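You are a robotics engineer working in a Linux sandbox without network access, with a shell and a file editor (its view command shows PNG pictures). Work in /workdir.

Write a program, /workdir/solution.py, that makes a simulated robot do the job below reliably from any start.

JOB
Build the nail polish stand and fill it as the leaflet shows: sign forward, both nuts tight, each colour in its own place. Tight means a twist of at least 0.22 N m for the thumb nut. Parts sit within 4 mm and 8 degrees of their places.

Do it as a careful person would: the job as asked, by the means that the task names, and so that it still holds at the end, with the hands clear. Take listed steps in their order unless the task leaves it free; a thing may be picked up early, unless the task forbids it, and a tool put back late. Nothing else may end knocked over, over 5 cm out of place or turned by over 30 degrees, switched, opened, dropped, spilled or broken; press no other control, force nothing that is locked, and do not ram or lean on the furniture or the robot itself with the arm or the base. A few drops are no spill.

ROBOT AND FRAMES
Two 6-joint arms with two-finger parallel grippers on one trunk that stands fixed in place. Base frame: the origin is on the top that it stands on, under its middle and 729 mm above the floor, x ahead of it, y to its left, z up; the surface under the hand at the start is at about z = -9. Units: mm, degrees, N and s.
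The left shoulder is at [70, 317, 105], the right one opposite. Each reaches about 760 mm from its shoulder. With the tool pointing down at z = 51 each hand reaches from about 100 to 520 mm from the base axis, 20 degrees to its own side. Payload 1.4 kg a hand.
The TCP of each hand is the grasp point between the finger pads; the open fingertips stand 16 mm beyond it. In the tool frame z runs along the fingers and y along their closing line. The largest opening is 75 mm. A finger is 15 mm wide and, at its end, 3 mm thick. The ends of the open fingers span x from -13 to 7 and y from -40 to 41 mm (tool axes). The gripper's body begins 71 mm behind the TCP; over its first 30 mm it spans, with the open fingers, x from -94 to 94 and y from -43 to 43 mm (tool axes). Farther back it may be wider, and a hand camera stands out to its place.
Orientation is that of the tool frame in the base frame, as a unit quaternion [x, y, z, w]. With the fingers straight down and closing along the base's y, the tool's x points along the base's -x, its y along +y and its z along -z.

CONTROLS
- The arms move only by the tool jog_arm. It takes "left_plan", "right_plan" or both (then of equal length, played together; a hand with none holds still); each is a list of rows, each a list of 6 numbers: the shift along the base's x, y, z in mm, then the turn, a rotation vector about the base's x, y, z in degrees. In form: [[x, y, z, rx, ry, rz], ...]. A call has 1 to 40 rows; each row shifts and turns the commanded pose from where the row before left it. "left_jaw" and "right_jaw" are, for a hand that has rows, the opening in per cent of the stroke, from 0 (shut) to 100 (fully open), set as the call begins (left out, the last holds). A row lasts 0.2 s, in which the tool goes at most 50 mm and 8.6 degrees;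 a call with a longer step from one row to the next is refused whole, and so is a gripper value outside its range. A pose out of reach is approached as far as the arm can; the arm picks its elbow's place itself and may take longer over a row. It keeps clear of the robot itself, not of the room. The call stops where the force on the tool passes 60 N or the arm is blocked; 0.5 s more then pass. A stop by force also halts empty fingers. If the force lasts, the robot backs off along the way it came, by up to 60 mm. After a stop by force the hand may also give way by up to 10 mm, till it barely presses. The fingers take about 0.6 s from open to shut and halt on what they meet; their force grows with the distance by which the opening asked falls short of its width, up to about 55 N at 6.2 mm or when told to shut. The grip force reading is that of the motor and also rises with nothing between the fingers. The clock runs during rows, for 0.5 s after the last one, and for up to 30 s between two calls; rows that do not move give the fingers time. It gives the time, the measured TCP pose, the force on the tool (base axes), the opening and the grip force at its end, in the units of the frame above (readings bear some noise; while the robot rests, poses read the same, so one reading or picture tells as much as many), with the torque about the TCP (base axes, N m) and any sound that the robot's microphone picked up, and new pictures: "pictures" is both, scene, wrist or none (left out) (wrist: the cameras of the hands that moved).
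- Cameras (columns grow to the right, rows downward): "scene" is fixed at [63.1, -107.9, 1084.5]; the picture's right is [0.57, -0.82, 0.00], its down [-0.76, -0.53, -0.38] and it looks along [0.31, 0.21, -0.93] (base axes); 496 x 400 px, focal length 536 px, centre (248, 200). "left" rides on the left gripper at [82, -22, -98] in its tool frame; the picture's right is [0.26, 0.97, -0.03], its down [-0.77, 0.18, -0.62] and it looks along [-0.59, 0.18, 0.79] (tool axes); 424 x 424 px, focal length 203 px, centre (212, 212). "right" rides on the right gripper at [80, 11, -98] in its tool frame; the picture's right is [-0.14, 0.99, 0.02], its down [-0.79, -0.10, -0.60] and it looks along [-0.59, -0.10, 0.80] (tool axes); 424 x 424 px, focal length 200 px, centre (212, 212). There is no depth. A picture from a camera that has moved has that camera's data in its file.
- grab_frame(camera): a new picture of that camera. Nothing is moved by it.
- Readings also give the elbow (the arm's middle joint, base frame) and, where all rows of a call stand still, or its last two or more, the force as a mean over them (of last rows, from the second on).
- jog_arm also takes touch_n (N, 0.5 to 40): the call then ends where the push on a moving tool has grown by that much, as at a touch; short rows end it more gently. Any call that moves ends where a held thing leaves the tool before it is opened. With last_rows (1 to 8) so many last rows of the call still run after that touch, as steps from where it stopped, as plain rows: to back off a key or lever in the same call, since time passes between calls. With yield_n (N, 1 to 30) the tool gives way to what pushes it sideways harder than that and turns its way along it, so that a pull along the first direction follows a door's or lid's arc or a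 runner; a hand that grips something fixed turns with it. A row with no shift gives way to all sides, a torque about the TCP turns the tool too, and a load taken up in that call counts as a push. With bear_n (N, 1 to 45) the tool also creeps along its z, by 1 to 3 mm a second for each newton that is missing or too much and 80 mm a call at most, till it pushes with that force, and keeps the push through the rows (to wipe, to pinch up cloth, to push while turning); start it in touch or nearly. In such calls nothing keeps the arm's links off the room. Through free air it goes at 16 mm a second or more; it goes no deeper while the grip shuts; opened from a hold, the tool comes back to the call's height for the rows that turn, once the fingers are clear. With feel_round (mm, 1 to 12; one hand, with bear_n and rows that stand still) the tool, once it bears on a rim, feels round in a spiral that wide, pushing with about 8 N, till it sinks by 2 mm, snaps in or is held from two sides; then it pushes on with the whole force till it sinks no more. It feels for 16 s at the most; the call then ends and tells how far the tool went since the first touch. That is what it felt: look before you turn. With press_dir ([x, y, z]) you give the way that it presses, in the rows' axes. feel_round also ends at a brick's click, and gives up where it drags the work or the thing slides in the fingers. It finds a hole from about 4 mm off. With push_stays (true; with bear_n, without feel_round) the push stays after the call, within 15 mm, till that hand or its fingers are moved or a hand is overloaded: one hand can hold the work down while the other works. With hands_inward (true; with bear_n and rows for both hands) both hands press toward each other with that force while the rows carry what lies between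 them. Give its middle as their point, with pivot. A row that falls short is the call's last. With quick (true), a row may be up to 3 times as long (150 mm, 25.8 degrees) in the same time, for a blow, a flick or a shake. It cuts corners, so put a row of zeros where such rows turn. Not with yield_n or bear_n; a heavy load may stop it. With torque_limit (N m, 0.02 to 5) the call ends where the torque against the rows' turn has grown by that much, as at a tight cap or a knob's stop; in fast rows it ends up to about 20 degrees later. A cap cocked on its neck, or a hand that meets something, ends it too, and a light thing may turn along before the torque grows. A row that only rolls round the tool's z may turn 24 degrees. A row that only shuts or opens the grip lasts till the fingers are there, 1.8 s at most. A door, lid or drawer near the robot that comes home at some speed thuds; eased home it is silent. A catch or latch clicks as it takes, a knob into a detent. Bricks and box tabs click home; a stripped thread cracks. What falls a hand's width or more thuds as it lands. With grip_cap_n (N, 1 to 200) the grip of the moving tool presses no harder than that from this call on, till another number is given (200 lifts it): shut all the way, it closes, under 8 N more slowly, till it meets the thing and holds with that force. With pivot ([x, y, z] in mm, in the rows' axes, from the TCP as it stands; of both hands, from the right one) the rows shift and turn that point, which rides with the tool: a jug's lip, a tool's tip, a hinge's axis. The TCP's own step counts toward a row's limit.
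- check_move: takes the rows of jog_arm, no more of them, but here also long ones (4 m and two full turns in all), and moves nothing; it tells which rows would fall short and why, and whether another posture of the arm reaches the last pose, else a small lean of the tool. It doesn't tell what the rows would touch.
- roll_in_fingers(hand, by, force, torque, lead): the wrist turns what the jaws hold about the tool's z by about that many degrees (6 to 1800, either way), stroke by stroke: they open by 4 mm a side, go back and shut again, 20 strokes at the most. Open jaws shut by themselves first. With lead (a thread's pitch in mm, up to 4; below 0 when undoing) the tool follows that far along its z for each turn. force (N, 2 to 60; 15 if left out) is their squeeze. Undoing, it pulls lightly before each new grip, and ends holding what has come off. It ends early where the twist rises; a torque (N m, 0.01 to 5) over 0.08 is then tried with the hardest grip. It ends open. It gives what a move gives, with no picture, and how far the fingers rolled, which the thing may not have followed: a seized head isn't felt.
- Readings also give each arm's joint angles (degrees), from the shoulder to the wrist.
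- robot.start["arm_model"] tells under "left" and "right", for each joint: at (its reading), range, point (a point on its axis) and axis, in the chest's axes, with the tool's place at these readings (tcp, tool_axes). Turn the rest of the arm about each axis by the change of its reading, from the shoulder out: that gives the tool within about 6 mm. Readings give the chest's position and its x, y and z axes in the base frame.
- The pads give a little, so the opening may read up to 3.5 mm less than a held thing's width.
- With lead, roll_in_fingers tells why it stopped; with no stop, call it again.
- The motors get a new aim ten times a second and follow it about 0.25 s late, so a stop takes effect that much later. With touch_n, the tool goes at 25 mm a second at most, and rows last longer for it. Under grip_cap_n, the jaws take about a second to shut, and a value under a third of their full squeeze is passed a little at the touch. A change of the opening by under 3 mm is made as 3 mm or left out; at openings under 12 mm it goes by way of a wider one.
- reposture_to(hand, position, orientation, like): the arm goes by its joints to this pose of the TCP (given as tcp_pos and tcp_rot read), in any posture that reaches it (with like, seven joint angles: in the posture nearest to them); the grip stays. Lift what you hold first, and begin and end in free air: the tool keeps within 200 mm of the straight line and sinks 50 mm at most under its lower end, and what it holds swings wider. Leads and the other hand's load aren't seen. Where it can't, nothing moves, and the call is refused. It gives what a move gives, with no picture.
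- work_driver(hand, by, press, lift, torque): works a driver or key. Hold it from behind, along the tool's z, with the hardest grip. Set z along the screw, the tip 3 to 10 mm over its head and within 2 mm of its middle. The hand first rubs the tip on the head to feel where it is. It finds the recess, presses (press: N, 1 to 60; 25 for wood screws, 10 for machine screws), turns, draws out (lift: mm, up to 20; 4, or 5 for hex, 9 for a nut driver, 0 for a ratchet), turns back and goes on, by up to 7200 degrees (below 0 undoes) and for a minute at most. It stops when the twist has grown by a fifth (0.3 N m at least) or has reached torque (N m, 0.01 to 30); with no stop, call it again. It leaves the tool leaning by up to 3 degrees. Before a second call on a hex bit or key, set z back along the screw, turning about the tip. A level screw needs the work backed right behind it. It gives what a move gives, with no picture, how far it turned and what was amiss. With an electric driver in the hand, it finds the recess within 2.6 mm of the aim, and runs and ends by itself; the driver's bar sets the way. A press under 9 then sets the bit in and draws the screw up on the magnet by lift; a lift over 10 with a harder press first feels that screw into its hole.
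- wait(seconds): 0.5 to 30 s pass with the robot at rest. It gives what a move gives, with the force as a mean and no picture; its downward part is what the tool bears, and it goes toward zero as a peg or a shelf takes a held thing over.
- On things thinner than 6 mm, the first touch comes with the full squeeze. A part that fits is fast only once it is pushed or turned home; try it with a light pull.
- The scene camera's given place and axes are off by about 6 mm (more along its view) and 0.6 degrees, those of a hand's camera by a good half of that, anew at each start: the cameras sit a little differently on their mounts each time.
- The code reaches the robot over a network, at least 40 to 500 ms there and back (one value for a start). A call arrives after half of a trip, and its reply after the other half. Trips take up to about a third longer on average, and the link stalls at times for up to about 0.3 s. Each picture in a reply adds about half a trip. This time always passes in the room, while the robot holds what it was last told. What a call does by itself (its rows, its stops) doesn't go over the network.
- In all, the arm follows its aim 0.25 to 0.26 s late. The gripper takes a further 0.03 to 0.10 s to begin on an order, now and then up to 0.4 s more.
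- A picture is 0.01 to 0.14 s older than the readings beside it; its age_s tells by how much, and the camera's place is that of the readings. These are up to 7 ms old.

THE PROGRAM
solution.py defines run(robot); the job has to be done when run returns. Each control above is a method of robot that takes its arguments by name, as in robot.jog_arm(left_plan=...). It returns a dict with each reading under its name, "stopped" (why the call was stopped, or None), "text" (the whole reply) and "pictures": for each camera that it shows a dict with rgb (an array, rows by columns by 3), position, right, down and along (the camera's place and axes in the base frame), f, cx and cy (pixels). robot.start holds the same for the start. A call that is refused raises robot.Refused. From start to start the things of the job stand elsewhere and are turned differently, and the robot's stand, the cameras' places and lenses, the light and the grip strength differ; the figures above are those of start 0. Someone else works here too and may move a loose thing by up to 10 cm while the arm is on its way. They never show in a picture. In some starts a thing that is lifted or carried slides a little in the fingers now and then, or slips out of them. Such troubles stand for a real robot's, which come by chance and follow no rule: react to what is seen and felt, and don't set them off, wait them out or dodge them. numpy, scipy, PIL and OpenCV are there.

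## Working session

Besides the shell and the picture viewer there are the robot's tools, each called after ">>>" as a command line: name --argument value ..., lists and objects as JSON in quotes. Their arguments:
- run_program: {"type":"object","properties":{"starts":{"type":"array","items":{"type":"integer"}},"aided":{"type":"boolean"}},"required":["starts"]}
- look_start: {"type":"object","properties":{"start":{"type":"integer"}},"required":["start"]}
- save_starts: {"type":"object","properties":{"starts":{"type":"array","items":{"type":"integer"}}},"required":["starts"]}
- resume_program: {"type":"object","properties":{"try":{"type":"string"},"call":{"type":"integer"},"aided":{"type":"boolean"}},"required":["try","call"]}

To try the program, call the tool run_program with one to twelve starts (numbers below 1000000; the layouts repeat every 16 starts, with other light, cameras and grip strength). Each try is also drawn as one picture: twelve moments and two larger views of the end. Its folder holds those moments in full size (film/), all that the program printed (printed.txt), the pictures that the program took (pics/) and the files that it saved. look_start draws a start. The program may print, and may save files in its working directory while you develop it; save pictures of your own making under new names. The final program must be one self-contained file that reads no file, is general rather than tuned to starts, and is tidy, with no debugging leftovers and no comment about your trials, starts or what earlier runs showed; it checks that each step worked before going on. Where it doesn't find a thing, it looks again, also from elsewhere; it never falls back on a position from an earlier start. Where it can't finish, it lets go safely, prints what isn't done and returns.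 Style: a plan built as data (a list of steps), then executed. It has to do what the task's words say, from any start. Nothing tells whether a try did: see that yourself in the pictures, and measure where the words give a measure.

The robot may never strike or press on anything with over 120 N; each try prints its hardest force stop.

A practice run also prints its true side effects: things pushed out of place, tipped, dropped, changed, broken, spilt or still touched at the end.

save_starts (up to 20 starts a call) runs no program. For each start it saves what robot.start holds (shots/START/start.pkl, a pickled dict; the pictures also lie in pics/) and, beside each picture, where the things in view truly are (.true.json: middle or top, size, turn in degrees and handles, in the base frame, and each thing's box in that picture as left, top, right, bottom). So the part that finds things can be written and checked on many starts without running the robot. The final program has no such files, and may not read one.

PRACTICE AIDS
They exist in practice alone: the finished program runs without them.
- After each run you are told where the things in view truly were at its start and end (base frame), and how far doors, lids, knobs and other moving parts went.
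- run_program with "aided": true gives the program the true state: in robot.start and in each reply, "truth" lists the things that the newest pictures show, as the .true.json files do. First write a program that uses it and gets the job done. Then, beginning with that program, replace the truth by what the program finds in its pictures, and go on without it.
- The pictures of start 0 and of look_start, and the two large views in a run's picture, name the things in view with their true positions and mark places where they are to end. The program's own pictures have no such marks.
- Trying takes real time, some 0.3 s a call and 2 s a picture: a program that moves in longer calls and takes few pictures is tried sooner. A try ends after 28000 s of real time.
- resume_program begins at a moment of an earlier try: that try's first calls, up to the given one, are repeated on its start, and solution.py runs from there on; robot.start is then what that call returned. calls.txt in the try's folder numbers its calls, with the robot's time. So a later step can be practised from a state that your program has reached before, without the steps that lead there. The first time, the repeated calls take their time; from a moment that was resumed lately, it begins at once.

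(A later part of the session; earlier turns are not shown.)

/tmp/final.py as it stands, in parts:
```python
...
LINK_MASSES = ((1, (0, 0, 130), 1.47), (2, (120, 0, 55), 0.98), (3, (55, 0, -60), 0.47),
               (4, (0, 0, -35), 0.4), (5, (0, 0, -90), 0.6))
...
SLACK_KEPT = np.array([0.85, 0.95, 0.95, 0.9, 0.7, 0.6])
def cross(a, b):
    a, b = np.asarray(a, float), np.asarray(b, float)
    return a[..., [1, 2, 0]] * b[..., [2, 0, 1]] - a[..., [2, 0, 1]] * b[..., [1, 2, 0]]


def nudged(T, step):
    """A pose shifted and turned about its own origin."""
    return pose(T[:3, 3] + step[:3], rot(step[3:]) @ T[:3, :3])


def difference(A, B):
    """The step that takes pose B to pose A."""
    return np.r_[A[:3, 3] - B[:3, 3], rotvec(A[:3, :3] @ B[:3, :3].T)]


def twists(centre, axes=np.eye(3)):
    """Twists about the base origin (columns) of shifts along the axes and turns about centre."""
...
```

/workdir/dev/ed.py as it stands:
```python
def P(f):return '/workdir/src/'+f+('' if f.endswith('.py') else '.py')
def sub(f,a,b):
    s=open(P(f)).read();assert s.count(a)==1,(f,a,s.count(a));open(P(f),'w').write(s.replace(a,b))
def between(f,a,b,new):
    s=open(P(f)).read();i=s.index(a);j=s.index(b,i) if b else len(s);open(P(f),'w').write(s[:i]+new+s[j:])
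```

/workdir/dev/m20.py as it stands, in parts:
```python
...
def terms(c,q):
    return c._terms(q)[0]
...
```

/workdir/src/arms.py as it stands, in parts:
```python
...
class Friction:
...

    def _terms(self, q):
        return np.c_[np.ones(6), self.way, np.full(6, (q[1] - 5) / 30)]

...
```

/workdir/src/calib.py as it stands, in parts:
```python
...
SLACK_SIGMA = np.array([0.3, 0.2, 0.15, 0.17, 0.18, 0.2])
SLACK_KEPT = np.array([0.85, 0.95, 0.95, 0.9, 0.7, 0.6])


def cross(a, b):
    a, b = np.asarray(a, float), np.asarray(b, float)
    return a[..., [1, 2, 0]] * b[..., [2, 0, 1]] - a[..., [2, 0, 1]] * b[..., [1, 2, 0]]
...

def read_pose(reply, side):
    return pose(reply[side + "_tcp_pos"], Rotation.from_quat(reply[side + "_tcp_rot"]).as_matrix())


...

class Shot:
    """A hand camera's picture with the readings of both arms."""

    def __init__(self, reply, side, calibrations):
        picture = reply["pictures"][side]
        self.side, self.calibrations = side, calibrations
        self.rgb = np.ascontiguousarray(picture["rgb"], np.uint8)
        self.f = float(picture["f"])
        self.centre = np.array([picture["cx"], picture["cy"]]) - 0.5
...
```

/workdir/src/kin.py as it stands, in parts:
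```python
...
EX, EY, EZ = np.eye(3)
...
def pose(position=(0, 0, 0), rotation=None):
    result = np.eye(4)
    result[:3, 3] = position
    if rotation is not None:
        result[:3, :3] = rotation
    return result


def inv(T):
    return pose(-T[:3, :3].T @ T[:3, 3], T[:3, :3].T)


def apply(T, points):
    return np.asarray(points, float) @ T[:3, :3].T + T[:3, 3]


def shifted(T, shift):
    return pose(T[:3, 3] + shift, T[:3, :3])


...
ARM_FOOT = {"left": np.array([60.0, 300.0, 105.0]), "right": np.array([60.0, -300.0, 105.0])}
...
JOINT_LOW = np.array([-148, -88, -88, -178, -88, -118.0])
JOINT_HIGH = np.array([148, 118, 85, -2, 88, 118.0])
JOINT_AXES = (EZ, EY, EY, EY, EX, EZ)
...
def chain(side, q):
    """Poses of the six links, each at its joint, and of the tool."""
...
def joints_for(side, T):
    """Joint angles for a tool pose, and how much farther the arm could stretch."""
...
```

```bash
cd /workdir/dev; python - <<'E'
from ed import *
sub('calib','''SLACK_KEPT = np.array([0.85, 0.95, 0.95, 0.9, 0.7, 0.6])
''','''SLACK_KEPT = np.array([0.85, 0.95, 0.95, 0.9, 0.7, 0.6])
# Each degree by which the wrist's pitch reads wrong comes with this shift of the hand, as far as
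# all joints together can make it within so many degrees.
WRIST_SHIFT, WRIST_SHIFT_LIMIT = np.array([3.67, 0, -0.77]), 10.0
''')
between('calib','    def _terms(self, q):','class Shot:','''    def _errors(self, q):
        """The joints' errors (rows) that each of the joint terms (columns) gives at these readings."""
        frames = chain(self.side, q)
        screws = joint_twists(frames)
        torque = np.zeros(6)
        for link, centre, mass in LINK_MASSES:
            weight = -0.00981 * mass * EZ
            torque[:link + 1] += np.degrees(np.r_[weight, cross(apply(frames[link], centre), weight)] @ screws[:, :link + 1])
        errors = np.hstack([np.eye(6), np.diag(torque)[:, 1:5], np.diag(np.tanh(torque / 0.1))[:, 1:5]])
        shift = np.linalg.solve(screws, np.r_[WRIST_SHIFT, 0, 0, 0])
        errors[:, 3] += shift / max(1, np.linalg.norm(shift * self.joint[3]) / WRIST_SHIFT_LIMIT)
        return errors

    def tool(self, q, slack=None):
        """The true tool pose at these joint readings, and its twists by the joint, foot and slack terms."""
        errors = self._errors(q)
        frames = self._frames(q + errors @ self.joint + (self.slack if slack is None else slack))
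        screws = joint_twists(frames)
        return frames[-1], np.hstack([screws @ errors, twists(self.foot[:3, 3]), screws])

    def _frames(self, angles):
        return self.foot @ pose(-ARM_FOOT[self.side]) @ np.array(chain(self.side, angles))

    def frames(self, q):
        """The true poses of the links and of the tool."""
        return self._frames(q + self._errors(q) @ self.joint)

    def roughly_for(self, T):
        """About the joint readings at which the tool has this pose, and their margin to the limits."""
        T = pose(ARM_FOOT[self.side]) @ inv(self.foot) @ T
        angles, spare = joints_for(self.side, shifted(T, -WRIST_SHIFT * self.joint[3]))
        q = angles - self.joint[:6]
        return q, min(spare, joints_for(self.side, T)[1] + 2, (q - JOINT_LOW).min(), (JOINT_HIGH - q).min())

    def readings_for(self, T):
        """The joint readings at which the tool truly has this pose."""
        aim = T
        for _ in range(12):
            q = self.roughly_for(aim)[0]
            miss = difference(T, self.tool(q, self.slack * SLACK_KEPT)[0])
            if np.abs(miss).max() < 0.03:
                break
            aim = nudged(aim, miss)
        return q


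''')
sub('calib','''def read_pose(reply, side):''','''def joint_twists(frames):
    """Twists about the base origin (columns) of a degree's turn of each joint."""
    axes = np.array([frame[:3, :3] @ axis for frame, axis in zip(frames, JOINT_AXES)])
    return np.radians(np.vstack([cross([frame[:3, 3] for frame in frames[:6]], axes).T, axes.T]))


def read_pose(reply, side):''')
E
cat c5.py c2.py d3.py; cat ../src/grasps.py
```

```text
from c2 import *
import lib
for run in sys.argv[1:]:
    E,S=survey_of(run);L=[]
    lib.log=lambda *a,**k:L.append(a)
    t0=time.process_time();E.calibrate(S);t1=time.process_time()-t0
    sup=[round(float(share(E.try_fit([s for s in S if s.side==side],E.base,FINE[-1:],(.01,)*6))),2) for side in SIDES]
    for name,area in LAID_OUT.items():E.find(S,name,area)
    F=[a for a in L if a[0]=='found']
    lo=[round(float(min([a[-1] for a in F if a[1]==k],default=0)),2) for k in SHAPES]
    print(run,[round(float(a[1].max()),2) for a in L if a[0]=='base'],[a[1].round(0) for a in L if a[0]=='apart'][0],sup,lo,{k:E.missing(k) for k in SHAPES if E.missing(k)},[round(a[2][0]) for a in F if a[1]=='side'],'t %.0f'%t1,flush=True)
# survey shots of a run: survey_of(run) -> (Scene, shots)
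from lib import *
import lib
def start_of(run):
    d=rdir(run)
    fs=sorted(int(x.split('/')[-1][:-4]) for x in glob.glob(d+'/rp/*'))[:12]
    return [rp(run,n) for n in fs]
def survey_of(run):
    if run.isdigit():
        L=slog(int(run));R=[x for x in L[1:] if x.get('pictures')];st=L[0]
    else:
        R=start_of(run);st=R[0]
    E=Scene(st);S=[]
    for r in R:
        for s in SIDES:E.arm_moved(s,60)
        S+=[Shot(r,s,E.calibration) for s in SIDES]
    return E,S
if __name__=='__main__':
    E,S=survey_of(sys.argv[1])
    old=lib.by_colour
    def bc(*a,**k):
        r=old(*a,**k);print([(round(float(s),2),T[:3,3],round(yaw_of(T))) for s,T in r]);return r
    lib.by_colour=bc
    E.calibrate(S);print(E.base.T[:3,3],yaw_of(E.base.T))
    T=E.base.T
    for dx in (0,-24,-12,12,24):
        E.base.T=T@pose((dx,0,0));print(dx,share(E.try_fit(S,E.base,WIDE[1:],(20,20,20,1.5,1.5,5))),difference(inv(T)@E.base.T,pose()))
    E.base.T=T
    N=nearest_shots(S,T[:3,3],2)
    tile([draw(E,v) for v in N]+[cv2.resize(np.uint8(colour_map(v,'gold')*255),None,fx=2,fy=2)[::-1,::-1] for v in N],2,'/workdir/v/a.png',.6)
from lib import *
def fm(h):
    G=h.grip.T;return '%s%.0f'%(h.arm.side[0].upper(),h.cost)
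for n in sys.argv[1:]:
    w,=ck(n,sorted(int(f[:-4]) for f in os.listdir(rdir(n)+'/ck'))[1]);E=w.scene;o=str(n);t0=time.process_time()
    for st in PLAN:
        if st.action is Worker.place:
            name,seat=st.arguments;c=E.all(name,True)
            if name=='bottle':c=c[:1]
            if not c:continue
            try:t,h=w.plan_hops(c,seat);o+=' '+name[:2]*(name!='bottle')+'>'.join(map(fm,h))
            except Failed:t=c[0];o+=' '+name[:2]+':NONE'
            t.T=E.on_stand(*seat);t.seat=seat
        if st.action is Worker.tighten:
            e,a,g,y=best_stroke(w.arms,E.on_stand(*seat[:2],153.5),w.arms[0].room([t]));o+='(%.1f%s%d,%d)'%(e,a.side[0],round(np.degrees(np.arccos(-g.T[2,2]))),y)
    print(o,'t%.0f'%(time.process_time()-t0),flush=True)


# ---------------------------------------------------------------- choosing grips

Grip = collections.namedtuple("Grip", "T width opening cost")
Hold = collections.namedtuple("Hold", "cost turn away")
Hop = collections.namedtuple("Hop", "cost arm grip take leave goal")
NO_HOLD = Hold(np.inf, None, None)
LIFT = 26.0
STROKE = 90.0
REGRIP_COST = 1.0


def side_grips():
    spots = ((-9, 46, 0.6), (6, 44, 0.2), (22, 50, 0), (24, 64, 0.2), (35, 74, 0.6), (67, 115, 2), (67, 132, 2.4))
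    by_faces = [Grip(pose((x, 0, z), hand_turn(yaw, lean)), 6, opening, cost + abs(lean - 25) / 60 + yaw / 120 + 40 / opening)
                for x, z, cost in spots for yaw in (0, 180) for lean in range(-60, 71, 5) for opening in (20, 32)
                if x > 60 or lean * (90 - yaw) >= 0]
    across_post = [Grip(pose((67, 0, z), hand_turn(yaw, lean)), 16, 38, 5 + abs(lean - 25) / 60)
                   for z in (118, 132) for yaw in (-90, 90) for lean in range(-40, 91, 10)]
    lying_flat = [Grip(pose((67, 0, z), hand_turn(yaw, lean)) @ pose((0, 0, -17.5)), 16, 34, 9)
                  for z in (95, 110) for yaw in (-90, 90) for lean in (55, 60, 65, 75, 90, -75, -90)]
    return by_faces + across_post + lying_flat


def shelf_grips():
    return [Grip(pose((0, y, z), hand_turn(90, lean)), 42, opening, cost + abs(y) / 30 + abs(lean - 15) / 40 + 12 / (opening - 42))
            for z, cost in ((11, 0), (19.5, 3)) for y in (0, -20, -45, -70, -95, 30) for lean in range(-25, 56, 5)
            for opening in (52, 60) if z < 15 or abs(y) < 50]


def sign_grips():
    return [Grip(pose((0, y, 29), hand_turn(yaw, lean)), 4.6, 26, abs(y) / 30 + abs(lean - 15) / 40)
            for y in (0, -25, 25, -50, 50) for yaw in (-90, 90) for lean in range(-45, 61, 5)]


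def nut_grips():
    from_top = [Grip(pose((0, 0, 10), hand_turn(0, lean)) @ pose((0, 0, -11)), 24, opening, abs(lean - 20) / 20 + 12 / (opening - 25))
                for lean in range(0, 36, 5) for opening in (35, 45)]
    turning_over = [Grip(pose((0, 0, 8.3 + 2.2 * math.cos(math.radians(lean))), hand_turn(0, lean)) @ pose((0, 0, -12.5)), 24, 40, 2.5)
                    for lean in range(45, 350, 10)]
    return from_top + turning_over


def bottle_grips():
    by_cap = [Grip(pose((0, 0, 57), hand_turn(0, lean)) @ pose((0, 0, -3)), 14, 34, abs(lean - 20) / 50)
              for lean in (-60, -50, -40, -20, 0, 10, 20, 30, 35, 40, 45, 50, 60)]
    by_cap += [Grip(pose((0, 0, 57), hand_turn(yaw, lean)) @ pose((0, 0, -8)), 14, 28, 2.5 + abs(lean - 20) / 50)
               for lean in range(-30, 51, 10) for yaw in (0, 7.5)]
    by_body = [Grip(pose((0, 0, 20), hand_turn(0, lean)) @ pose((0, 0, -8)), 27.5, 46, 2 + abs(abs(lean) - 90) / 50)
               for lean in (-130, -110, -90, -70, 70, 90, 110, 130)]
    return by_cap + by_body


GRIPS = {"side": side_grips(), "shelf": shelf_grips(), "sign": sign_grips(), "nut": nut_grips(), "bottle": bottle_grips()}
TILTS_TO_TAKE, TILTS_TO_FIT = {"sign": (0, -6, 6, -12, 12)}, {"sign": (0, -4, -8, -11)}
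TILTS_TO_SET_DOWN = {"nut": (0, -10, 10)}
SYMMETRY = {"side": turns(1), "shelf": turns(2), "sign": turns(1), "nut": turns(24), "bottle": turns(24)}


class Station:
    """A pose of a thing at which it is taken or set down, with the cost of each grip there."""

    def __init__(self, thing, T, room, tilts=None):
        self.grips, self.T, self.room = GRIPS[thing.name], T, room
        self.turns = [(abs(tilt) / 3, pose(rotation=rot(EY * tilt)) @ turn)
                      for tilt in (tilts or {}).get(thing.name, [0]) for turn in SYMMETRY[thing.name]]
        self.itself = Obstacles([(thing.shape, T)])
        self.known = {}

    def hold(self, arm, grip):
        """The cost of a grip here, the turn of the thing onto itself that it takes, and the open hand's way out."""
        if (arm, id(grip)) not in self.known:
            choices, best = [], NO_HOLD
            for cost, turn in self.turns:
                T = self.T @ turn @ grip.T
                if T[2, 2] < -0.2:
                    q, margin = arm.calibration.roughly_for(T)
                    if margin > 3:
                        margin = min(margin, arm.calibration.roughly_for(shifted(T, EZ * LIFT))[1] + 1)
                    if margin > 3:
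                        awkward = (min(q[1] + 50, 0) / 12) ** 2 + (min(q[2] + 30, 0) / 10) ** 2 + (q[4] / 70) ** 2 + (q[5] / 130) ** 2
                        cost += 8 / margin + awkward + arm.misgiving(T)
                        choices.append((cost, turn, T))
            for cost, turn, T in sorted(choices, key=lambda choice: choice[0]):
                if cost + 0.5 < best.cost:
                    gap, away = self._way_out(arm, grip, T)
                    if gap > 0 and cost + 8 / (gap + 1) < best.cost:
                        best = Hold(cost + 8 / (gap + 1), turn, away)
            self.known[arm, id(grip)] = best
        return self.known[arm, id(grip)]

    def _way_out(self, arm, grip, T):
        balls = hand_balls(grip.opening, arm.calibration.mount)
        upper, placed = balls[:, 2] < -20, moved_balls(T, balls)

        def gap_at(shift):
            moved = placed + np.r_[shift, 0]
            return min(self.room.gap(moved[upper]) - 3, 2 * self.room.gap(moved[~upper]), 3 * self.itself.gap(moved) - 12)

        def arm_fits(shift):
            q, margin = arm.calibration.roughly_for(shifted(T, shift))
            return margin > 2 and arm.gap(q, self.room, balls[upper]) > 3

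        best, here = (0, None), gap_at(np.zeros(3))
        if here > 0 and arm_fits(0) and arm_fits(EZ * LIFT):
            for way in (EZ, unit(EZ - T[:3, 2]), -T[:3, 2], unit(T[:3, 0] / 2 - T[:3, 2])):
                swept = np.vstack([moved_balls(T, gripper_balls(width)[:40]) for width in np.linspace(0, grip.opening, 4)])
                far = next((far for far in range(20, 110, 6) if self.itself.gap(swept + np.r_[way * far, 0]) > 10), None)
                if far and best[0] < here and arm_fits(way * far):
                    gap = min(here, *(gap_at(way * far * t) for t in (0.25, 0.5, 0.75, 1)))
                    best = max(best, (gap, way * far), key=lambda choice: choice[0])
        return best


def stop_at(thing, T, room):
    """The stations for setting a thing down at a pose and for taking it again."""
    station = Station(thing, T, room)
    return Station(thing, T, room, TILTS_TO_SET_DOWN) if thing.name in TILTS_TO_SET_DOWN else station, station


class InHand:
    """The station of a thing that an arm holds already."""

    def __init__(self, arm):
        self.arm, self.known = arm, {}
        self.grips = [arm.grasp._replace(T=inv(arm.held.T), cost=0)]

    def hold(self, arm, grip):
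        return Hold(0.7, pose(), None) if arm is self.arm and grip is self.grips[0] else NO_HOLD


def best_hop(arms, start, end):
    """The best way to carry a thing from one station to another in one grip, or None."""
    best = None
    first, second = (end, start) if len(end.known) > len(start.known) else (start, end)
    for grip, arm in itertools.product(sorted(start.grips, key=lambda grip: grip.cost), arms):
        limit = np.inf if best is None else best.cost
        if grip.cost + 1.4 < limit and grip.cost + first.hold(arm, grip).cost + 0.7 < limit:
            cost = grip.cost + first.hold(arm, grip).cost + second.hold(arm, grip).cost
            if cost < limit:
                best = Hop(cost, arm, grip, start.hold(arm, grip), end.hold(arm, grip), end.T)
    return best


def cost_of(hops):
    return sum(np.inf if hop is None else hop.cost + REGRIP_COST for hop in hops)


def best_hops(arms, start, end, stops):
    """The best way from one station to another that sets the thing down at one or two of the stops, or None."""
    def cheapest(reached):
        """The cheapest few (hop, stop) pairs for each way up in which the thing rests there."""
        counts = collections.defaultdict(itertools.count)
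        return [pair for pair in sorted(reached, key=lambda pair: pair[0].cost) if next(counts[round(pair[1].T[2, 2])]) < 12]

    best, found, outward, inward = [None], 0, [], []
    for arrival, departure in stops:
        hops = [best_hop(arms, start, arrival), best_hop(arms, departure, end)]
        for hop, stop, reached in zip(hops, (departure, arrival), (outward, inward)):
            if hop:
                reached.append((hop, stop))
        best, found = min(best, hops, key=cost_of), found + all(hops)
        if found >= 6:
            break
    if not found:
        for first, one in cheapest(outward):
            best = min([best] + [[first, best_hop(arms, one, two), last] for last, two in cheapest(inward)], key=cost_of)
            if all(best):
                break
    return best if all(best) else None


def best_stroke(arms, T, room):
    """The arm, the grip and the yaw from which a nut at this pose is best turned clockwise by a stroke."""
    choices, yaws = [], np.arange(0, -360, -7.5)
    for arm, grip in itertools.product(arms, [grip for grip in GRIPS["nut"] if grip.opening < 40]):
        balls, ease = hand_balls(grip.opening, arm.calibration.mount), []
        for yaw in yaws:
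            tool = pose(T[:3, 3], rot(EZ * yaw)) @ grip.T
            q, margin = arm.calibration.roughly_for(shifted(tool, EZ * 14))
            gap = min(room.gap(moved_balls(tool, balls[balls[:, 2] < 5])), arm.gap(q, room, balls[-1:])) if margin > 0 else 0
            ease.append(min(margin, 1.5 * gap, 12) - abs(q[1] - 10) / 20)
        choices += [(np.roll(ease, -k)[:round(STROKE / 7.5) + 1].min(), arm, grip, yaw) for k, yaw in enumerate(yaws)]
    return max(choices, key=lambda choice: choice[0])
```

```bash
cd /workdir; sed -n 1,400p src/job.py
```

```text
# ---------------------------------------------------------------- handling the parts

# Joint angles from which the two cameras together see the whole bench.
SURVEY = {"left": ((35, -17, 6, -10, 12, 38), (36, -2, -6, -8, 22, 78), (50, 4, -14, -8, -8, 95),
                   (32, -6, -2, -22, -10, -15), (50, -16, 3, -8, -25, -70), (19, 0, -6, -15, -40, -62),
                   (0, -35, 15, -8, 0, 0), (-21, -8, -1, -10, 32, 56), (-8, -2, -10, -10, -12, 88),
                   (-36, -14, 0, -8, 0, 6), (-42, -4, -3, -20, 25, 45), (4, -12, -2, -8, 14, -88)),
          "right": ((-20, -30, 12, -8, 4, 15), (-35, -5, -3, -14, 30, 50), (-25, -20, 6, -8, -10, 100),
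                    (-9, -8, 0, -15, -24, -45), (15, -4, -8, -8, 12, -88), (4, 3, -11, -22, 0, 0),
                    (-18, -10, 2, -8, 40, 78), (35, -26, 9, -8, -6, -16), (40, -3, -4, -15, -35, -60),
                    (26, -4, -2, -27, 13, 20), (22, -2, -9, -8, -5, 75), (45, -11, -2, -10, -2, -5))}

# Where the kit lays out each kind of part, and the spots to look at for a part that is not there.
LAID_OUT = {"side": BOARD_AREA, "sign": BOARD_AREA, "shelf": BOARD_AREA,
            "nut": ((-112, -370), (218, -110)), "bottle": ((-112, 60), (218, 400))}
SEARCH_SPOTS = [(x, y) for x in (-150, 0, 160) for y in (400, 240, 80, -80, -240, -400, -560, 540)] + [(300, -240), (300, 400)]

# The points that enter a seat first, how deep they go, the part's pose against its seat as they enter,
# and the half width and the height of the space to be watched there.
Fit = collections.namedtuple("Fit", "feet depth entering watched", defaults=[pose(), (8, 2)])
FITS = {"side": Fit(((-73, 0, 0),), RAIL_TOP, pose((5, 0, 3.8), rot(-3 * EY))),
        "shelf": Fit(((0, -RAIL_Y, 0), (0, RAIL_Y, 0)), TAB_TOP),
        "sign": Fit(((0, -RAIL_Y, 0), (0, RAIL_Y, 0)), STUD_TOP - POST_TOP),
        "nut": Fit(((0, 0, 0),), STUD_TOP - THREAD_START, watched=(12, 2)),
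        "bottle": Fit(((0, 0, 0),), SHELF_TOP - POCKET_FLOOR, watched=(13, 22))}
SHOULDER_RAISED = np.array([0, -1.5, 0, 0, 0, 0])  # the arm may end a long move low
FULL_GRIP, BOTTLE_GRIP, RUNNING_GRIP = 200, 30, 16

# Twists in N m: at which a nut is felt to seat, the least that counts as tight with a margin, and the aim.
SEATING_TWIST, LEAST_TWIST, TIGHT_TWIST = 0.08, 0.28, 0.37


class Worker:
    def __init__(self, robot):
        self.scene = Scene(robot.start)
        self.drive = Drive(robot, self.scene)
        self.arms = [Arm(side, self.drive, self.scene) for side in SIDES]
        self.arms[0].other, self.arms[1].other = self.arms[::-1]
        self.random = np.random.default_rng(0)
        self.colours, self.done, self.failures = {}, set(), 0
        self.unseen, self.vain_searches = collections.Counter(), 0
        self.last_seen = {name: np.mean(area, 0) for name, area in LAID_OUT.items()} | {"bottle": np.array([60, 390])}

    # ---- looking

    def survey(self):
        """Calibrate the arms and find the base and all loose parts."""
        shots = []
        if not self.scene.base:
            paths = {}
            for arm in self.arms:
                T = tool_at(arm.side, arm.q)
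                across = cross(unit((T[:3, 3] - ARM_FOOT[arm.side]) * (1, 1, 0)), EZ)
                raised = [pose((*T[:2, 3], z), rot(across * lean) @ T[:3, :3]) for z, lean in ((170, 14), (225, 28))]
                paths[arm.side] = paced(arm.side, [arm.q] + [joints_for(arm.side, T)[0] for T in raised * int(T[2, 3] < 170)])
            self.drive.play(paths)
            for views in zip(*SURVEY.values()):
                shots += self.drive.play({side: paced(side, [self.drive.command[side], np.array(q, float)])
                                          for side, q in zip(SURVEY, views)}, look=SIDES)
            self.scene.calibrate(shots)
            for name, area in LAID_OUT.items():
                self.scene.find(shots, name, area)
            self.scene.note_looks(shots, self.scene.things)
        self.find_missing(shots)

    def look_at(self, points, count=2, **wishes):
        """Shots of some points from different sides, by the free hands in turn."""
        shots = []
        for arm in sorted(self.arms, key=lambda arm: np.linalg.norm(ARM_FOOT[arm.side] - points[0])) * count:
            if len(shots) < count and not arm.held:
                view = arm.viewpoint(points, unlike=[shot.camera[:3, 3] for shot in shots], **wishes)
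                if view is not None:
                    with contextlib.suppress(NoWay):
                        arm.other.go_home()
                        shots += arm.travel(view, look=[arm.side])
                        self.scene.align(shots[-1:])
                        show(self.scene, shots[-1:])  # DEV
        if not shots:
            raise NoWay("no camera gets a view")
        return shots

    def searches(self, name, survey):
        """Shots, with the area and the rest poses to be looked for in them, outward from where a part was last seen."""
        if survey:
            yield survey, LAID_OUT[name], [pose()]
        last, shots, reach = self.last_seen[name], [], 110 + SHAPES[name].radius
        spots = [last] + sorted(np.array(SEARCH_SPOTS), key=lambda spot: np.linalg.norm(spot - last))
        for spot in spots[:3] + spots[:7] + spots if self.vain_searches < 2 else ():
            if spot is last:
                self.scene.mirages.clear()
            log("search", name, spot)  # DEV
            points = apply(self.scene.bench, self.scene.ground((spot - 60, spot + 60), 60).reshape(-1, 3) + 12 * EZ)
            with contextlib.suppress(NoWay):
                shots = shots[-9:] + self.look_at(points, 2 if shots else 3, elevation=60, reach=(220, 420))
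            if shots:
                yield shots, (spot - reach, spot + reach), [pose()] + FALLEN[name]
        self.vain_searches += 1
        raise Failed("a %s is nowhere to be seen" % name)

    def find_missing(self, survey=()):
        """Search for each part that is not known."""
        scene = self.scene
        for name in filter(scene.missing, SHAPES):
            for shots, area, rests in self.searches(name, survey):
                doubts = 0
                for thing in scene.suspects(shots, name, area, rests, LYING_ANYHOW):
                    if scene.missing(name) and doubts < 2 and scene.merit(shots, thing, LYING_ANYHOW) > 0.47:
                        doubts += not self.confirm(thing, shots)
                if not scene.missing(name):
                    break

    def confirm(self, thing, shots):
        """Look at a suspected thing from close by, and take it up if it is there."""
        scene, suspected = self.scene, thing.T
        scene.doubt(thing, LYING_ANYHOW)
        close = self.look_at([thing.middle], elevation=55, reach=(1.5 * thing.shape.radius + 100, 420))
        shots = close + nearest_shots(shots, thing.middle, 2)
        fits = scene.refit(shots, thing, AT_REST, SUPPORT_TO_FIND[thing.name])
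        if not fits or thing.name == "side" and colour_share(close, "pink", apply(thing.T, SIDE.solids[:, :3])).mean() < 0.5:
            scene.things.remove(thing)
            scene.mirages.append(suspected)
            return False
        scene.track(shots, thing, LYING_ANYHOW)
        scene.note_looks(shots, [thing])
        log("found", thing.name, (inv(scene.base.T) @ thing.T)[:3, 3], thing.T[:3, 2], share(scene.support.get(thing, (0, 0))))  # DEV
        return True

    def lose(self, thing, point):
        """Forget a thing, so that it is searched for from this point."""
        self.scene.things.remove(thing)
        self.last_seen[thing.name] = apply(inv(self.scene.bench), point)[:2]

    def track(self, shots, thing, sigma):
        seen = self.scene.track(shots, thing, sigma)
        if not self.scene.stand_seen():
            raise Failed("the stand is not where it was")
        return seen

    def measure(self, thing, shots):
        """Measure a thing at rest, and make sure that those around it are still in their places."""
        gone = self.scene.gone(shots, thing.T[:3, 3]) if self.track(shots, thing, AT_REST) else [thing]
        for lost in gone:
            self.lose(lost, lost.T[:3, 3])
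        if gone:
            raise Failed("a %s is not where it was" % gone[0].name)

    def measure_held(self, arm, shots, within=np.inf):
        """Measure the thing in a hand; it must not have slipped by more than so many mm.

        A thing that stays hard to see, but that the fingers still feel, is taken to be as it was.
        """
        if arm.width < 2 or not self.track(shots, arm.held, IN_HAND):
            self.unseen[arm.held] += 1
            if self.unseen[arm.held] < 3 or arm.width < max(2, arm.grasp.width - 4):
                raise Failed("the %s is not seen in the hand" % arm.held.name)
        slip = difference(arm.held.T @ arm.grasp.T, pose())
        if np.linalg.norm(slip * (1, 1, 1, 0, 0.6, 0)) > within:
            log("SLIP", slip)  # DEV
            raise Failed("the %s slipped in the fingers" % arm.held.name)

    def read_leaflet(self):
        """Read which colour belongs in which pocket."""
        leaflet, readings = self.scene.bench @ LEAFLET_POSE, []
        for _ in range(3):
            points = apply(leaflet, np.vstack([PRINTED_RINGS, PRINTED_NUTS]) - EX)
            for shot in self.look_at(points, reach=(110, 260), facing=-leaflet[:3, 0]):
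                if seen := printed_tones(shot, leaflet):
                    readings.append(seen[0])
                    leaflet = seen[1]
                    log("leaflet", name_colours(seen[0], IN_PRINT), seen[0].round(2).tolist(), file="leaflet.txt")  # DEV
            if len(readings) > 1:
                names, misfit, lead = name_colours(np.median(readings, 0), IN_PRINT)
                if misfit < 0.6 and lead > 0.015 and sum(name_colours(seen, IN_PRINT)[0] == names for seen in readings) > 1:
                    self.colours = dict(zip(POCKETS, names))
                    return
        raise Failed("the leaflet's colours are not clear")

    def watch(self, arm, points, tools):
        """Bring the other hand's camera to where it sees these points while this hand goes through some poses."""
        solids = [solid for T in tools for solid in arm.solids(arm.calibration.readings_for(T))] + arm.solids()
        for _ in range(3):
            view = arm.other.viewpoint(points, solids, [(tools[0] @ arm.calibration.mount)[:3, 3]], 30)
            if view is None:
                break
            with contextlib.suppress(NoWay):
                return view is arm.other.q or arm.other.travel(view)
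        arm.other.go_home()

    # ---- moving parts

    def plan_hops(self, things, seat):
        """The part among these that is best brought to a seat, and the hops that bring it there."""
        choices = []
        for thing in things:
            room = self.arms[0].room([thing])
            start = InHand(self.arms[SIDES.index(thing.holder)]) if thing.holder else Station(thing, thing.T, room, TILTS_TO_TAKE)
            end = Station(thing, self.scene.on_stand(*seat), room, TILTS_TO_FIT)
            choices.append((thing, [best_hop(self.arms, start, end)], start, end))
        best = min(choices, key=lambda choice: cost_of(choice[1]))[:2]
        for thing, _, start, end in sorted(choices, key=lambda choice: choice[0].T[0, 3]):
            if cost_of(best[1]) > 7.5 and len(best[1]) == 1:
                stops = (stop_at(thing, T, end.room) for T in self.scene.free_places(thing, self.random))
                best = min(best, (thing, best_hops(self.arms, start, end, stops) or [None]), key=lambda choice: cost_of(choice[1]))
        if not all(best[1]):
            self.clear_around(things[0])
            raise Failed("no grip brings the %s to its place" % things[0].name)
        log("hops", [(h.arm.side, round(h.cost, 1), h.grip.T[:3, 3], h.grip.T[:3, 2], (inv(self.scene.base.T) @ h.goal)[:3, 3]) for h in best[1]])  # DEV
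        return best

    def take(self, thing, hop):
        """Grip a part and lift it; if it slips at that, set it back."""
        arm, scene = hop.arm, self.scene

        def at_grip(out=0.0):
            return shifted(thing.T @ hop.take.turn @ hop.grip.T, hop.take.away * out)

        with arm.trying(at_grip()):
            shots = arm.travel(at_grip(1), hop.grip.opening, [arm.side])
            self.measure(thing, shots)
            if thing.name in ("nut", "bottle"):
                named, lying = scene.bottles_by_colour(), thing.T
                scene.note_looks(shots, [thing])
                if named != scene.bottles_by_colour() or thing.T is not lying:
                    raise Failed("the %s looks different from close by" % thing.name)
            arm.settle(at_grip(0.9), hop.take.away, 2.5)
            arm.grasp, arm.way_out = hop.grip, hop.take.away
            self.measure(thing, arm.move(shifted(at_grip(), 3 * unit(hop.take.away)), 6, look=[arm.side]))
            arm.settle(at_grip(), hop.take.away)
            arm.grip(0, grip_cap_n=BOTTLE_GRIP if thing.name == "bottle" else FULL_GRIP)
            log("gripped", arm.width, self.drive.reply[arm.side + "_finger_force"], difference(arm.tool, at_grip()))  # DEV
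            if abs(arm.width - hop.grip.width + 0.6) > 3:
                raise Failed("the fingers missed the " + thing.name)
        arm.taken = thing.T @ hop.take.turn, arm.tool, hop.take.away
        along_pads = difference(inv(arm.tool) @ at_grip(), pose()) * (1, 0, 1, 0, 1, 0)
        thing.T, thing.holder, arm.held = nudged(pose(), along_pads) @ inv(hop.grip.T), arm.side, thing
        scene.doubt(thing, IN_HAND)
        arm.lift(LIFT, 4)
        arm.way_out = None
        with contextlib.suppress(Failed):
            return self.measure_held(arm, arm.look(), 6)
        lifted = arm.tool
        self.watch(arm, apply(lifted, [thing.middle, (0, 0, 16)]), [lifted, arm.taken[1]])
        arm.return_to(lifted)
        try:
            self.measure_held(arm, self.drive.play({}, look=SIDES), 6)
        except Failed:
            if arm.width > 2:
                self.set_back(arm)
            raise

    def set_back(self, arm):
        """Set the held thing down where it was taken; a side may need some tries to find its rack."""
        (origin, taken_at, away), thing = arm.taken, arm.held

        def height():
            return thing.shape.lowest(arm.tool @ thing.T) - thing.shape.lowest(origin)

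        arm.return_to(shifted(taken_at, EZ * LIFT))
        arm.way_out = away
        arm.move(pose((*taken_at[:2, 3], arm.tool[2, 3] - height() - 2), taken_at[:3, :3]), 3, touching=True)
        arm.move(arm.carrying(origin, -2), 3, touching=True)
        for stray in self.random.normal(0, (1, 1, 0), (6, 3)):
            if thing.name == "side" and height() > 5:
                arm.dip(*(arm.carrying(shifted(origin, stray), height() + z) for z in (4, -5)), touching=True)
                arm.move(arm.carrying(shifted(origin, stray), max(height() - 8, -2)), 3, touching=True)
        self.release(arm, origin)

    def release(self, arm, T, look=()):
        """Let go of the held thing at about this pose, draw back and see where it is."""
        thing = arm.held
        thing.T, thing.holder, arm.held = T, None, None
        self.scene.doubt(thing, AT_REST)
        arm.grip(arm.width + 6)
        self.measure(thing, self.draw_back(arm, look or [arm.side]))
        log("released", difference(thing.T, T))  # DEV

    def draw_back(self, arm, look=()):
        """Open the fingers and take them away from what is between them."""
        way, arm.way_out = arm.way_out, None
        arm.grip(arm.grasp.opening)
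        return arm.move(shifted(arm.tool, way), 7, look=look)

    def set_down(self, thing, hop):
        """Stand the held thing on the board."""
        arm, goal, floor = hop.arm, hop.goal @ hop.leave.turn, thing.shape.lowest(hop.goal)
        goal = shifted(goal, EZ * (floor - thing.shape.lowest(goal)))
        self.measure_held(arm, arm.travel(arm.carrying(goal, LIFT - 3), look=[arm.side]), 8)
        arm.way_out = hop.leave.away
        arm.move(arm.carrying(goal, 5), 5)
        for press in (1, 3, 5) if thing.name == "nut" else (3, 6, 9):
            self.measure_held(arm, arm.move(arm.carrying(goal, -press), 2.5, touching=True, look=[arm.side]))
            log("set down", difference(arm.tool @ thing.T, goal))  # DEV
            if thing.shape.lowest(arm.tool @ thing.T) < floor + 1.2:
                break
        self.release(arm, hop.goal)

    def enter(self, thing, hop):
        """Peck at a seat till the part's feet are in it; gives the correction of the aim and the last height."""
        arm, fit, scene = hop.arm, FITS[thing.name], self.scene

        def entering():
            return shifted(scene.true_seat(thing.name, hop.goal, fit) @ fit.entering @ hop.leave.turn, EZ * fit.depth)

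        def dip(high, low, **options):
            return arm.dip(*(arm.carrying(nudged(entering(), aim + stray), height) for height in (high, low)), **options)

        aim, stray, press = np.r_[-7 * (thing.name == "shelf") * hop.goal[:3, 0], 0, 0, 0], np.zeros(6), 4.0
        half, high = fit.watched
        points = [apply(hop.goal, foot) + (x, y, fit.depth + z) for foot in fit.feet
                  for x, y, z in itertools.product((-half, half), (-half, half), {2, high})]
        above = arm.carrying(nudged(hop.goal @ hop.leave.turn, aim), LIFT)
        arm.travel(arm.calibration.readings_for(above) + SHOULDER_RAISED * (fit.depth > 10))
        self.watch(arm, points, [arm.carrying(hop.goal @ hop.leave.turn)])
        arm.return_to(above)
        self.measure_held(arm, self.drive.play({}, look=SIDES), 7)
        arm.way_out = hop.leave.away
        if aim.any():
            dip(9, 4)
        aim[:] = 0
        self.measure_held(arm, dip(6, 2.5, look=SIDES), 7)
        for attempt in range(10):
            scene.shaken()
            self.measure_held(arm, dip(4.5, -press, touching=True, look=SIDES), 9)
            miss = apply(arm.tool @ thing.T, fit.feet) - apply(entering(), fit.feet)
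            log("peck", (miss @ hop.goal[:3, :3]).ravel(), difference(arm.tool @ thing.T, entering())[3:], aim, press)  # DEV
            if miss[:, 2].max() < -2 and np.abs(miss[:, :2]).max() < 3.5:
                return aim + stray, fit.depth - press
            if miss[:, 2].min() > 8 or miss[:, 2].min() < -2 and np.abs(miss[:, :2]).max() > 6:
                raise Failed("the %s is caught on the way to its seat" % thing.name)
            turned = difference(arm.tool @ thing.T, entering())[3:] * (0.3, 0.3, thing.name in ("side", "shelf", "sign"))
            aim -= max(0.3, 1 / (attempt + 1.6)) * (np.r_[miss.mean(0)[:2], 0, turned] - stray)
            stray[:2] = self.random.normal(0, 0.6 * (attempt > 2), 2)
            if miss[:, 2].min() > 0.6 and press < 7 or miss[:, 2].mean() < -1.2 and press < 8:
                press += 1.5
        raise Failed("the %s does not go in" % thing.name)

    def fit(self, thing, hop):
        """Set the held part into its seat."""
        arm, fit = hop.arm, FITS[thing.name]
        aim, height = self.enter(thing, hop)
        seat = nudged(self.scene.true_seat(thing.name, hop.goal, fit), aim)
        level = pose(-fit.entering[0, 3] * EX)
        ways = [(fit.entering, height), (level @ pose((0, 0, fit.entering[2, 3]), fit.entering[:3, :3]), height),
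                (level, max(height - 3, -2.5)), (pose(), -2.5)]
        for press, within in ((4, 2.2), (6, 2.5), (8, 3), (0, 0.4 * fit.depth)):
            ways = [arm.carrying(seat @ T @ hop.leave.turn, z) for T, z in ways]
            self.scene.shaken()
            path = [q for a, b in zip(ways, ways[1:]) for q in arm.line(a, b, 2)]
            self.measure_held(arm, arm.follow(path, touching=True, look=SIDES))
            left = apply(inv(seat) @ arm.tool @ thing.T, [*fit.feet, -np.array(fit.feet[0])])[:, 2]
            log("home", left, difference(arm.tool @ thing.T, seat @ hop.leave.turn))  # DEV
            if left.max() < within:
                self.scene.shaken()
                return self.release(arm, self.scene.true_seat(thing.name, hop.goal, fit), SIDES)
            ways = [(pose((x, y, 0)), -press) for x, y in ((0, 0), (4, 0), (0, 4), (-4, 0), (0, -4), (0, 0))]
        raise Failed("the %s does not go home" % thing.name)

    def sits_in(self, thing, seat):
        off = inv(self.scene.on_stand(*seat)) @ thing.T
        straight = min(off[2, 2], off[0, 0] if thing.name in ("side", "sign") else 1)
        return np.linalg.norm(apply(off, thing.shape.centre) - thing.shape.centre) < 3.6 and straight > math.cos(math.radians(5))

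    def seen_in(self, thing, seat):
        """Whether a thing sits in a seat; in doubt it is looked at once more."""
        if not self.sits_in(thing, seat):
            self.measure(thing, self.look_at([thing.middle], reach=(2 * thing.shape.radius + 80, 420)))
        return self.sits_in(thing, seat)

    def place(self, name, seat):
        """Bring a part to its seat; a bottle has to be of the colour that the leaflet shows there."""
        self.find_missing()
        goal = self.scene.on_stand(*seat)
        things = [self.scene.bottles_by_colour()[self.colours[seat]]] if name == "bottle" else self.scene.all(name, loose=True)
        begun = [thing for thing in things if thing.holder or np.linalg.norm((thing.T - goal)[:3, 3]) < 40]
        for arm in self.arms:
            if arm.held and arm.held not in things:
                self.put_away(arm)
        thing = next((thing for thing in begun if not thing.holder and self.seen_in(thing, seat)), None)
        if thing is None:
            thing, hops = self.plan_hops(begun or things, seat)
            thing.seat = None
            for hop in hops:
                if thing.holder:
                    hop.arm.grasp = hop.grip
                else:
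                    self.take(thing, hop)
                with hop.arm.trying(hop.goal @ hop.leave.turn @ hop.grip.T):
                    (self.fit if hop is hops[-1] or name == "side" else self.set_down)(thing, hop)
            if not self.seen_in(thing, seat):
                raise Failed("the %s does not sit right" % name)
        thing.seat = seat

    def check_sign(self):
        """See that the lettering faces the front."""
        sign, = self.scene.all("sign")
        points = apply(sign.T, [(-4, y, z) for y in (-50, 50) for z in (10, 38)])
        if not self.scene.face_sign(self.look_at(points, 1, elevation=25, facing=-sign.T[:3, 0]), sign):
            sign.seat = None
```

```bash
cd /workdir; sed -n 400,620p src/job.py
```

```text
            sign.seat = None
            raise Failed("the sign faces the back")

    def tighten(self, seat):
        """Run a nut down its stud in a grip that slips once it seats, then draw it up in a firm one."""
        scene, nut = self.scene, next(nut for nut in self.scene.all("nut") if nut.seat == seat)
        low = pose(apply(scene.base.T, (*seat[:2], POST_TOP + SIGN_BAR)))
        ease, arm, grip, first = best_stroke(self.arms, shifted(low, 1.5 * EZ), self.arms[0].room([nut]))
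        log("stroke", ease, arm.side, grip.T[:3, 2], first)  # DEV
        if ease < 0:
            raise Failed("no hand can turn the nut")

        def at(angle, height=1.5):
            return pose(nut.T[:3, 3] + EZ * height, rot(EZ * (first - angle))) @ grip.T

        def angle_now():
            return wrap(first - yaw_of(arm.tool @ inv(grip.T)))

        def swing(start, end, step, height=1.5, pause=0, **options):
            angles = [start] * pause + list(np.linspace(start, end, math.ceil(abs(end - start) / step) + 1))
            return arm.follow([arm.calibration.readings_for(at(angle, height)) for angle in angles], **options)

        def let_go(end, look):
            shots = swing(angle_now(), end, 8, pause=3, opening=grip.opening, look=look)
            if shots:
                scene.shaken(0.6)
                self.measure(nut, shots)
                log("nut", (inv(low) @ nut.T)[:3, 3])  # DEV

        def twist_now():
            return self.drive.reply[arm.side + "_torque"][2] - np.median(idles)

        def draw_up(press):
            """Turn on while the nut resists; gives the twist that it has taken, and whether the stand turned along."""
            yaw, twists, widths, slid = yaw_of(scene.base.T), [0], [], False
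            for angle in np.arange(0, STROKE - 4, 4):
                swing(angle, angle + 4, 2, 1.5 - press, touching=True)
                twists.append(twist_now())
                widths.append(arm.width)
                if twists[-1] > 2 * SEATING_TWIST:
                    scene.shaken(3)
                    scene.track(self.drive.play({}, look=SIDES), nut, AT_REST)
                    slid = abs(yaw_of(scene.base.T) - yaw) > 1.2
                log("twist", angle, twists[-1], yaw_of(scene.base.T) - yaw, arm.width, self.drive.command[arm.side] - arm.q)  # DEV
                runs_free = angle > 6 and max(twists[-2:]) < SEATING_TWIST and np.ptp(widths[-3:]) < 0.3
                if slid or runs_free or np.mean(twists[-2:]) > TIGHT_TWIST:
                    break
            return np.convolve(twists, (0.5, 0.5)).max(), slid

        arm.travel(at(STROKE / 2, 20), grip.opening)
        self.watch(arm, apply(nut.T, [(x, y, 8) for x in (-14, 14) for y in (-14, 14)]), [at(a) for a in (0, STROKE / 2, STROKE)])
        self.measure(nut, arm.travel(at(STROKE / 2, 18), look=SIDES))
        arm.settle(at(STROKE / 2, 16), EZ, 2)
        arm.grasp, arm.way_out = grip, EZ * 20
        arm.move(at(STROKE / 2, 2.5), 5)
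        idles, press = [0.07] * 3, 0
        for stroke in range(45):
            let_go(0, SIDES * (stroke % 4 == 0))
            nearly_down = nut.T[2, 3] - low[2, 3] < 1 or stroke > 22 or idles[-1] - np.median(idles) > SEATING_TWIST
            arm.grip(0, grip_cap_n=FULL_GRIP if nearly_down else RUNNING_GRIP)
            if abs(arm.width - grip.width) > 3.5:
                raise Failed("the fingers missed the nut")
            twist, slid = draw_up(press) if nearly_down else (0, False)
            if twist > (LEAST_TWIST if slid else TIGHT_TWIST):
                break
            press = min(press + 7 * slid, 21)
            if twist < 2 * SEATING_TWIST:
                with contextlib.suppress(Stopped):
                    swing(angle_now() + 2, STROKE, 7.5, 0 if stroke < 3 else 1, touching=True, grip_cap_n=RUNNING_GRIP)
                idles.append(self.drive.reply[arm.side + "_torque"][2])
                log("idle", idles[-1], arm.width, self.drive.reply[arm.side + "_finger_force"])  # DEV
                nut.T = shifted(nut.T, -EZ * PITCH * STROKE / 360)
        else:
            raise Failed("the nut does not come tight")
        let_go(STROKE / 2, SIDES)
        self.measure(nut, self.draw_back(arm, SIDES))
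        log("nut", (inv(low) @ nut.T)[:3, 3])  # DEV
        if nut.T[2, 3] - low[2, 3] > 3:
            raise Failed("the nut is tight before it is down")
        print("A nut is tight at %.2f N m." % twist)

    def inspect(self):
        """See that every part sits in its seat and every bottle has its pocket's colour."""
        scene = self.scene
        scene.shaken(1)
        shots = self.look_at(apply(scene.base.T, np.add(POCKETS, (-15, 0, 25))), reach=(220, 420), facing=-scene.base.T[:3, 0])
        scene.note_looks(shots, scene.all("bottle"))
        colours = {bottle: colour for colour, bottle in scene.bottles_by_colour().items()}
        for bottle, colour in colours.items():
            self.measure(bottle, shots)
            log("inspect", colour, self.colours[bottle.seat], difference(bottle.T, scene.on_stand(*bottle.seat))[:3])  # DEV
            if colour != self.colours[bottle.seat] or not self.sits_in(bottle, bottle.seat):
                bottle.seat = None
        amiss = [thing.name for thing in scene.things if not (thing.seat and (thing.name == "nut" or self.sits_in(thing, thing.seat)))]
        if amiss:
            raise Failed("a %s is not in its place" % amiss[0])

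    # ---- getting out of trouble

    def recover(self):
        """Bring both hands back into free air and note what they have lost; after repeated failures, begin afresh."""
        for arm in self.arms:
            if arm.held and arm.width < 2:
                self.lose(arm.held, apply(arm.tool, arm.held.middle))
                arm.held = None
            if arm.way_out is not None and arm.held:
                arm.way_out = None
                arm.lift(LIFT - 4, 4)
            elif arm.way_out is not None:
                self.draw_back(arm)
            if arm.held and self.failures in (4, 8):
                self.set_back(arm)
        if self.scene.base and (self.failures in (2, 5) or not self.scene.stand_seen()):
            corners = apply(self.scene.base.T, list(itertools.product((-90, 90), (-120, 120), (10,))))
            self.scene.find_stand(self.look_at(corners, 4, elevation=55, reach=(340, 460)))
        for arm in self.arms:
            if self.scene.base and not arm.held:
                with contextlib.suppress(NoWay):
                    arm.go_home()

    def hop_aside(self, thing, start, shunned):
        """The best hop that brings a thing to a free place well away from a point, or None."""
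        room = self.arms[0].room([thing])
        places = [T for T in self.scene.free_places(thing, self.random, 60) if np.linalg.norm(T[:3, 3] - shunned) > 170]
        hops = filter(None, (best_hop(self.arms, start, Station(thing, T, room)) for T in places))
        return min(hops, key=lambda hop: hop.cost - 5 * hop.goal[2, 2], default=None)

    def put_away(self, arm):
        """Set the held thing down in a free place."""
        thing, hop = arm.held, self.hop_aside(arm.held, InHand(arm), ARM_FOOT[arm.side])
        if hop is None:
            raise Failed("there is no free place for the " + thing.name)
        arm.grasp = hop.grip
        (self.fit if thing.name == "side" else self.set_down)(thing, hop)

    def clear_around(self, thing):
        """Move aside a bottle that keeps the hands from a thing."""
        def can_take(without):
            station = Station(thing, thing.T, self.arms[0].room([thing, *without]))
            return any(station.hold(arm, grip).cost < np.inf for arm in self.arms for grip in station.grips)

        near = sorted((bottle for bottle in self.scene.all("bottle") if bottle is not thing),
                      key=lambda bottle: np.linalg.norm(bottle.middle - thing.middle) + 100 * bool(bottle.seat))
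        count = 0 if thing.holder else next((count for count in range(8) if can_take(near[:count])), 0)
        for bottle in near[:count][::-1]:
            if hop := self.hop_aside(bottle, Station(bottle, bottle.T, self.arms[0].room([bottle])), thing.middle):
                bottle.seat = None
                self.take(bottle, hop)
                return self.set_down(bottle, hop)

    def stand_clear(self):
        for arm in self.arms:
            if arm.held:
                self.set_back(arm)
        for arm in sorted(self.arms, key=lambda arm: -arm.tool[2, 3]):
            arm.go_home()


# ---------------------------------------------------------------- the plan

Step = collections.namedtuple("Step", "words action arguments", defaults=[()])
ROWS = ("back", "middle", "front")
PLAN = [
    Step("find the parts", Worker.survey),
    *[Step("fit the %s side" % side, Worker.place, ("side", seat)) for side, seat in zip(SIDES, SEATS["side"])],
    Step("read the colours from the leaflet", Worker.read_leaflet),
    *[Step("fit the %s shelf" % row, Worker.place, ("shelf", seat)) for row, seat in zip(ROWS, SEATS["shelf"])][::-1],
    Step("fit the sign", Worker.place, ("sign", SEATS["sign"][0])),
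    Step("check that the sign faces forward", Worker.check_sign),
    *[step for side, seat in zip(SIDES, SEATS["nut"])
      for step in (Step("put on the %s nut" % side, Worker.place, ("nut", seat)),
                   Step("tighten the %s nut" % side, Worker.tighten, (seat,)))],
    *[Step("fill pocket %d of the %s row" % (k % 4 + 1, ROWS[k // 4]), Worker.place, ("bottle", pocket))
      for k, pocket in enumerate(POCKETS)],
    Step("check the filled stand", Worker.inspect),
]
LAST_STEP = Step("take the hands clear", Worker.stand_clear)
MOST_ATTEMPTS = 10


def attempt(robot, worker, step):
    """Carry out a step; gives whether it worked."""
    checkpoint(worker)  # DEV
    log("STEP", step.words)  # DEV
    try:
        if worker.failures:
            worker.recover()
        step.action(worker, *step.arguments)
    except (Failed, robot.Refused, np.linalg.LinAlgError) as trouble:
        print("Trying to %s: %s." % (step.words, trouble))
        log("FAILED", trouble)  # DEV
        worker.failures += 1
        return False
    worker.failures = 0
    for arm in worker.arms:
        arm.balked.clear()
    return True


def steps_left(worker):
    filled = {(thing.name, thing.seat) for thing in worker.scene.things}
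    return [step for step in PLAN if not (step.arguments in filled if step.action is Worker.place else step.words in worker.done)]


def carry_out(robot, worker):
    attempts = collections.Counter()
    while (steps := steps_left(worker)) and attempts[steps[0]] < MOST_ATTEMPTS:
        attempts[steps[0]] += 1
        if attempt(robot, worker, steps[0]):
            worker.done.add(steps[0].words)
    if not any(attempt(robot, worker, LAST_STEP) for _ in range(5)):
        steps.append(LAST_STEP)
    steps = steps[:3]  # DEV
    print("Not done: %s." % "; ".join(step.words for step in steps) if steps else "The stand is built and filled.")


def run(robot):
    carry_out(robot, Worker(robot))
```

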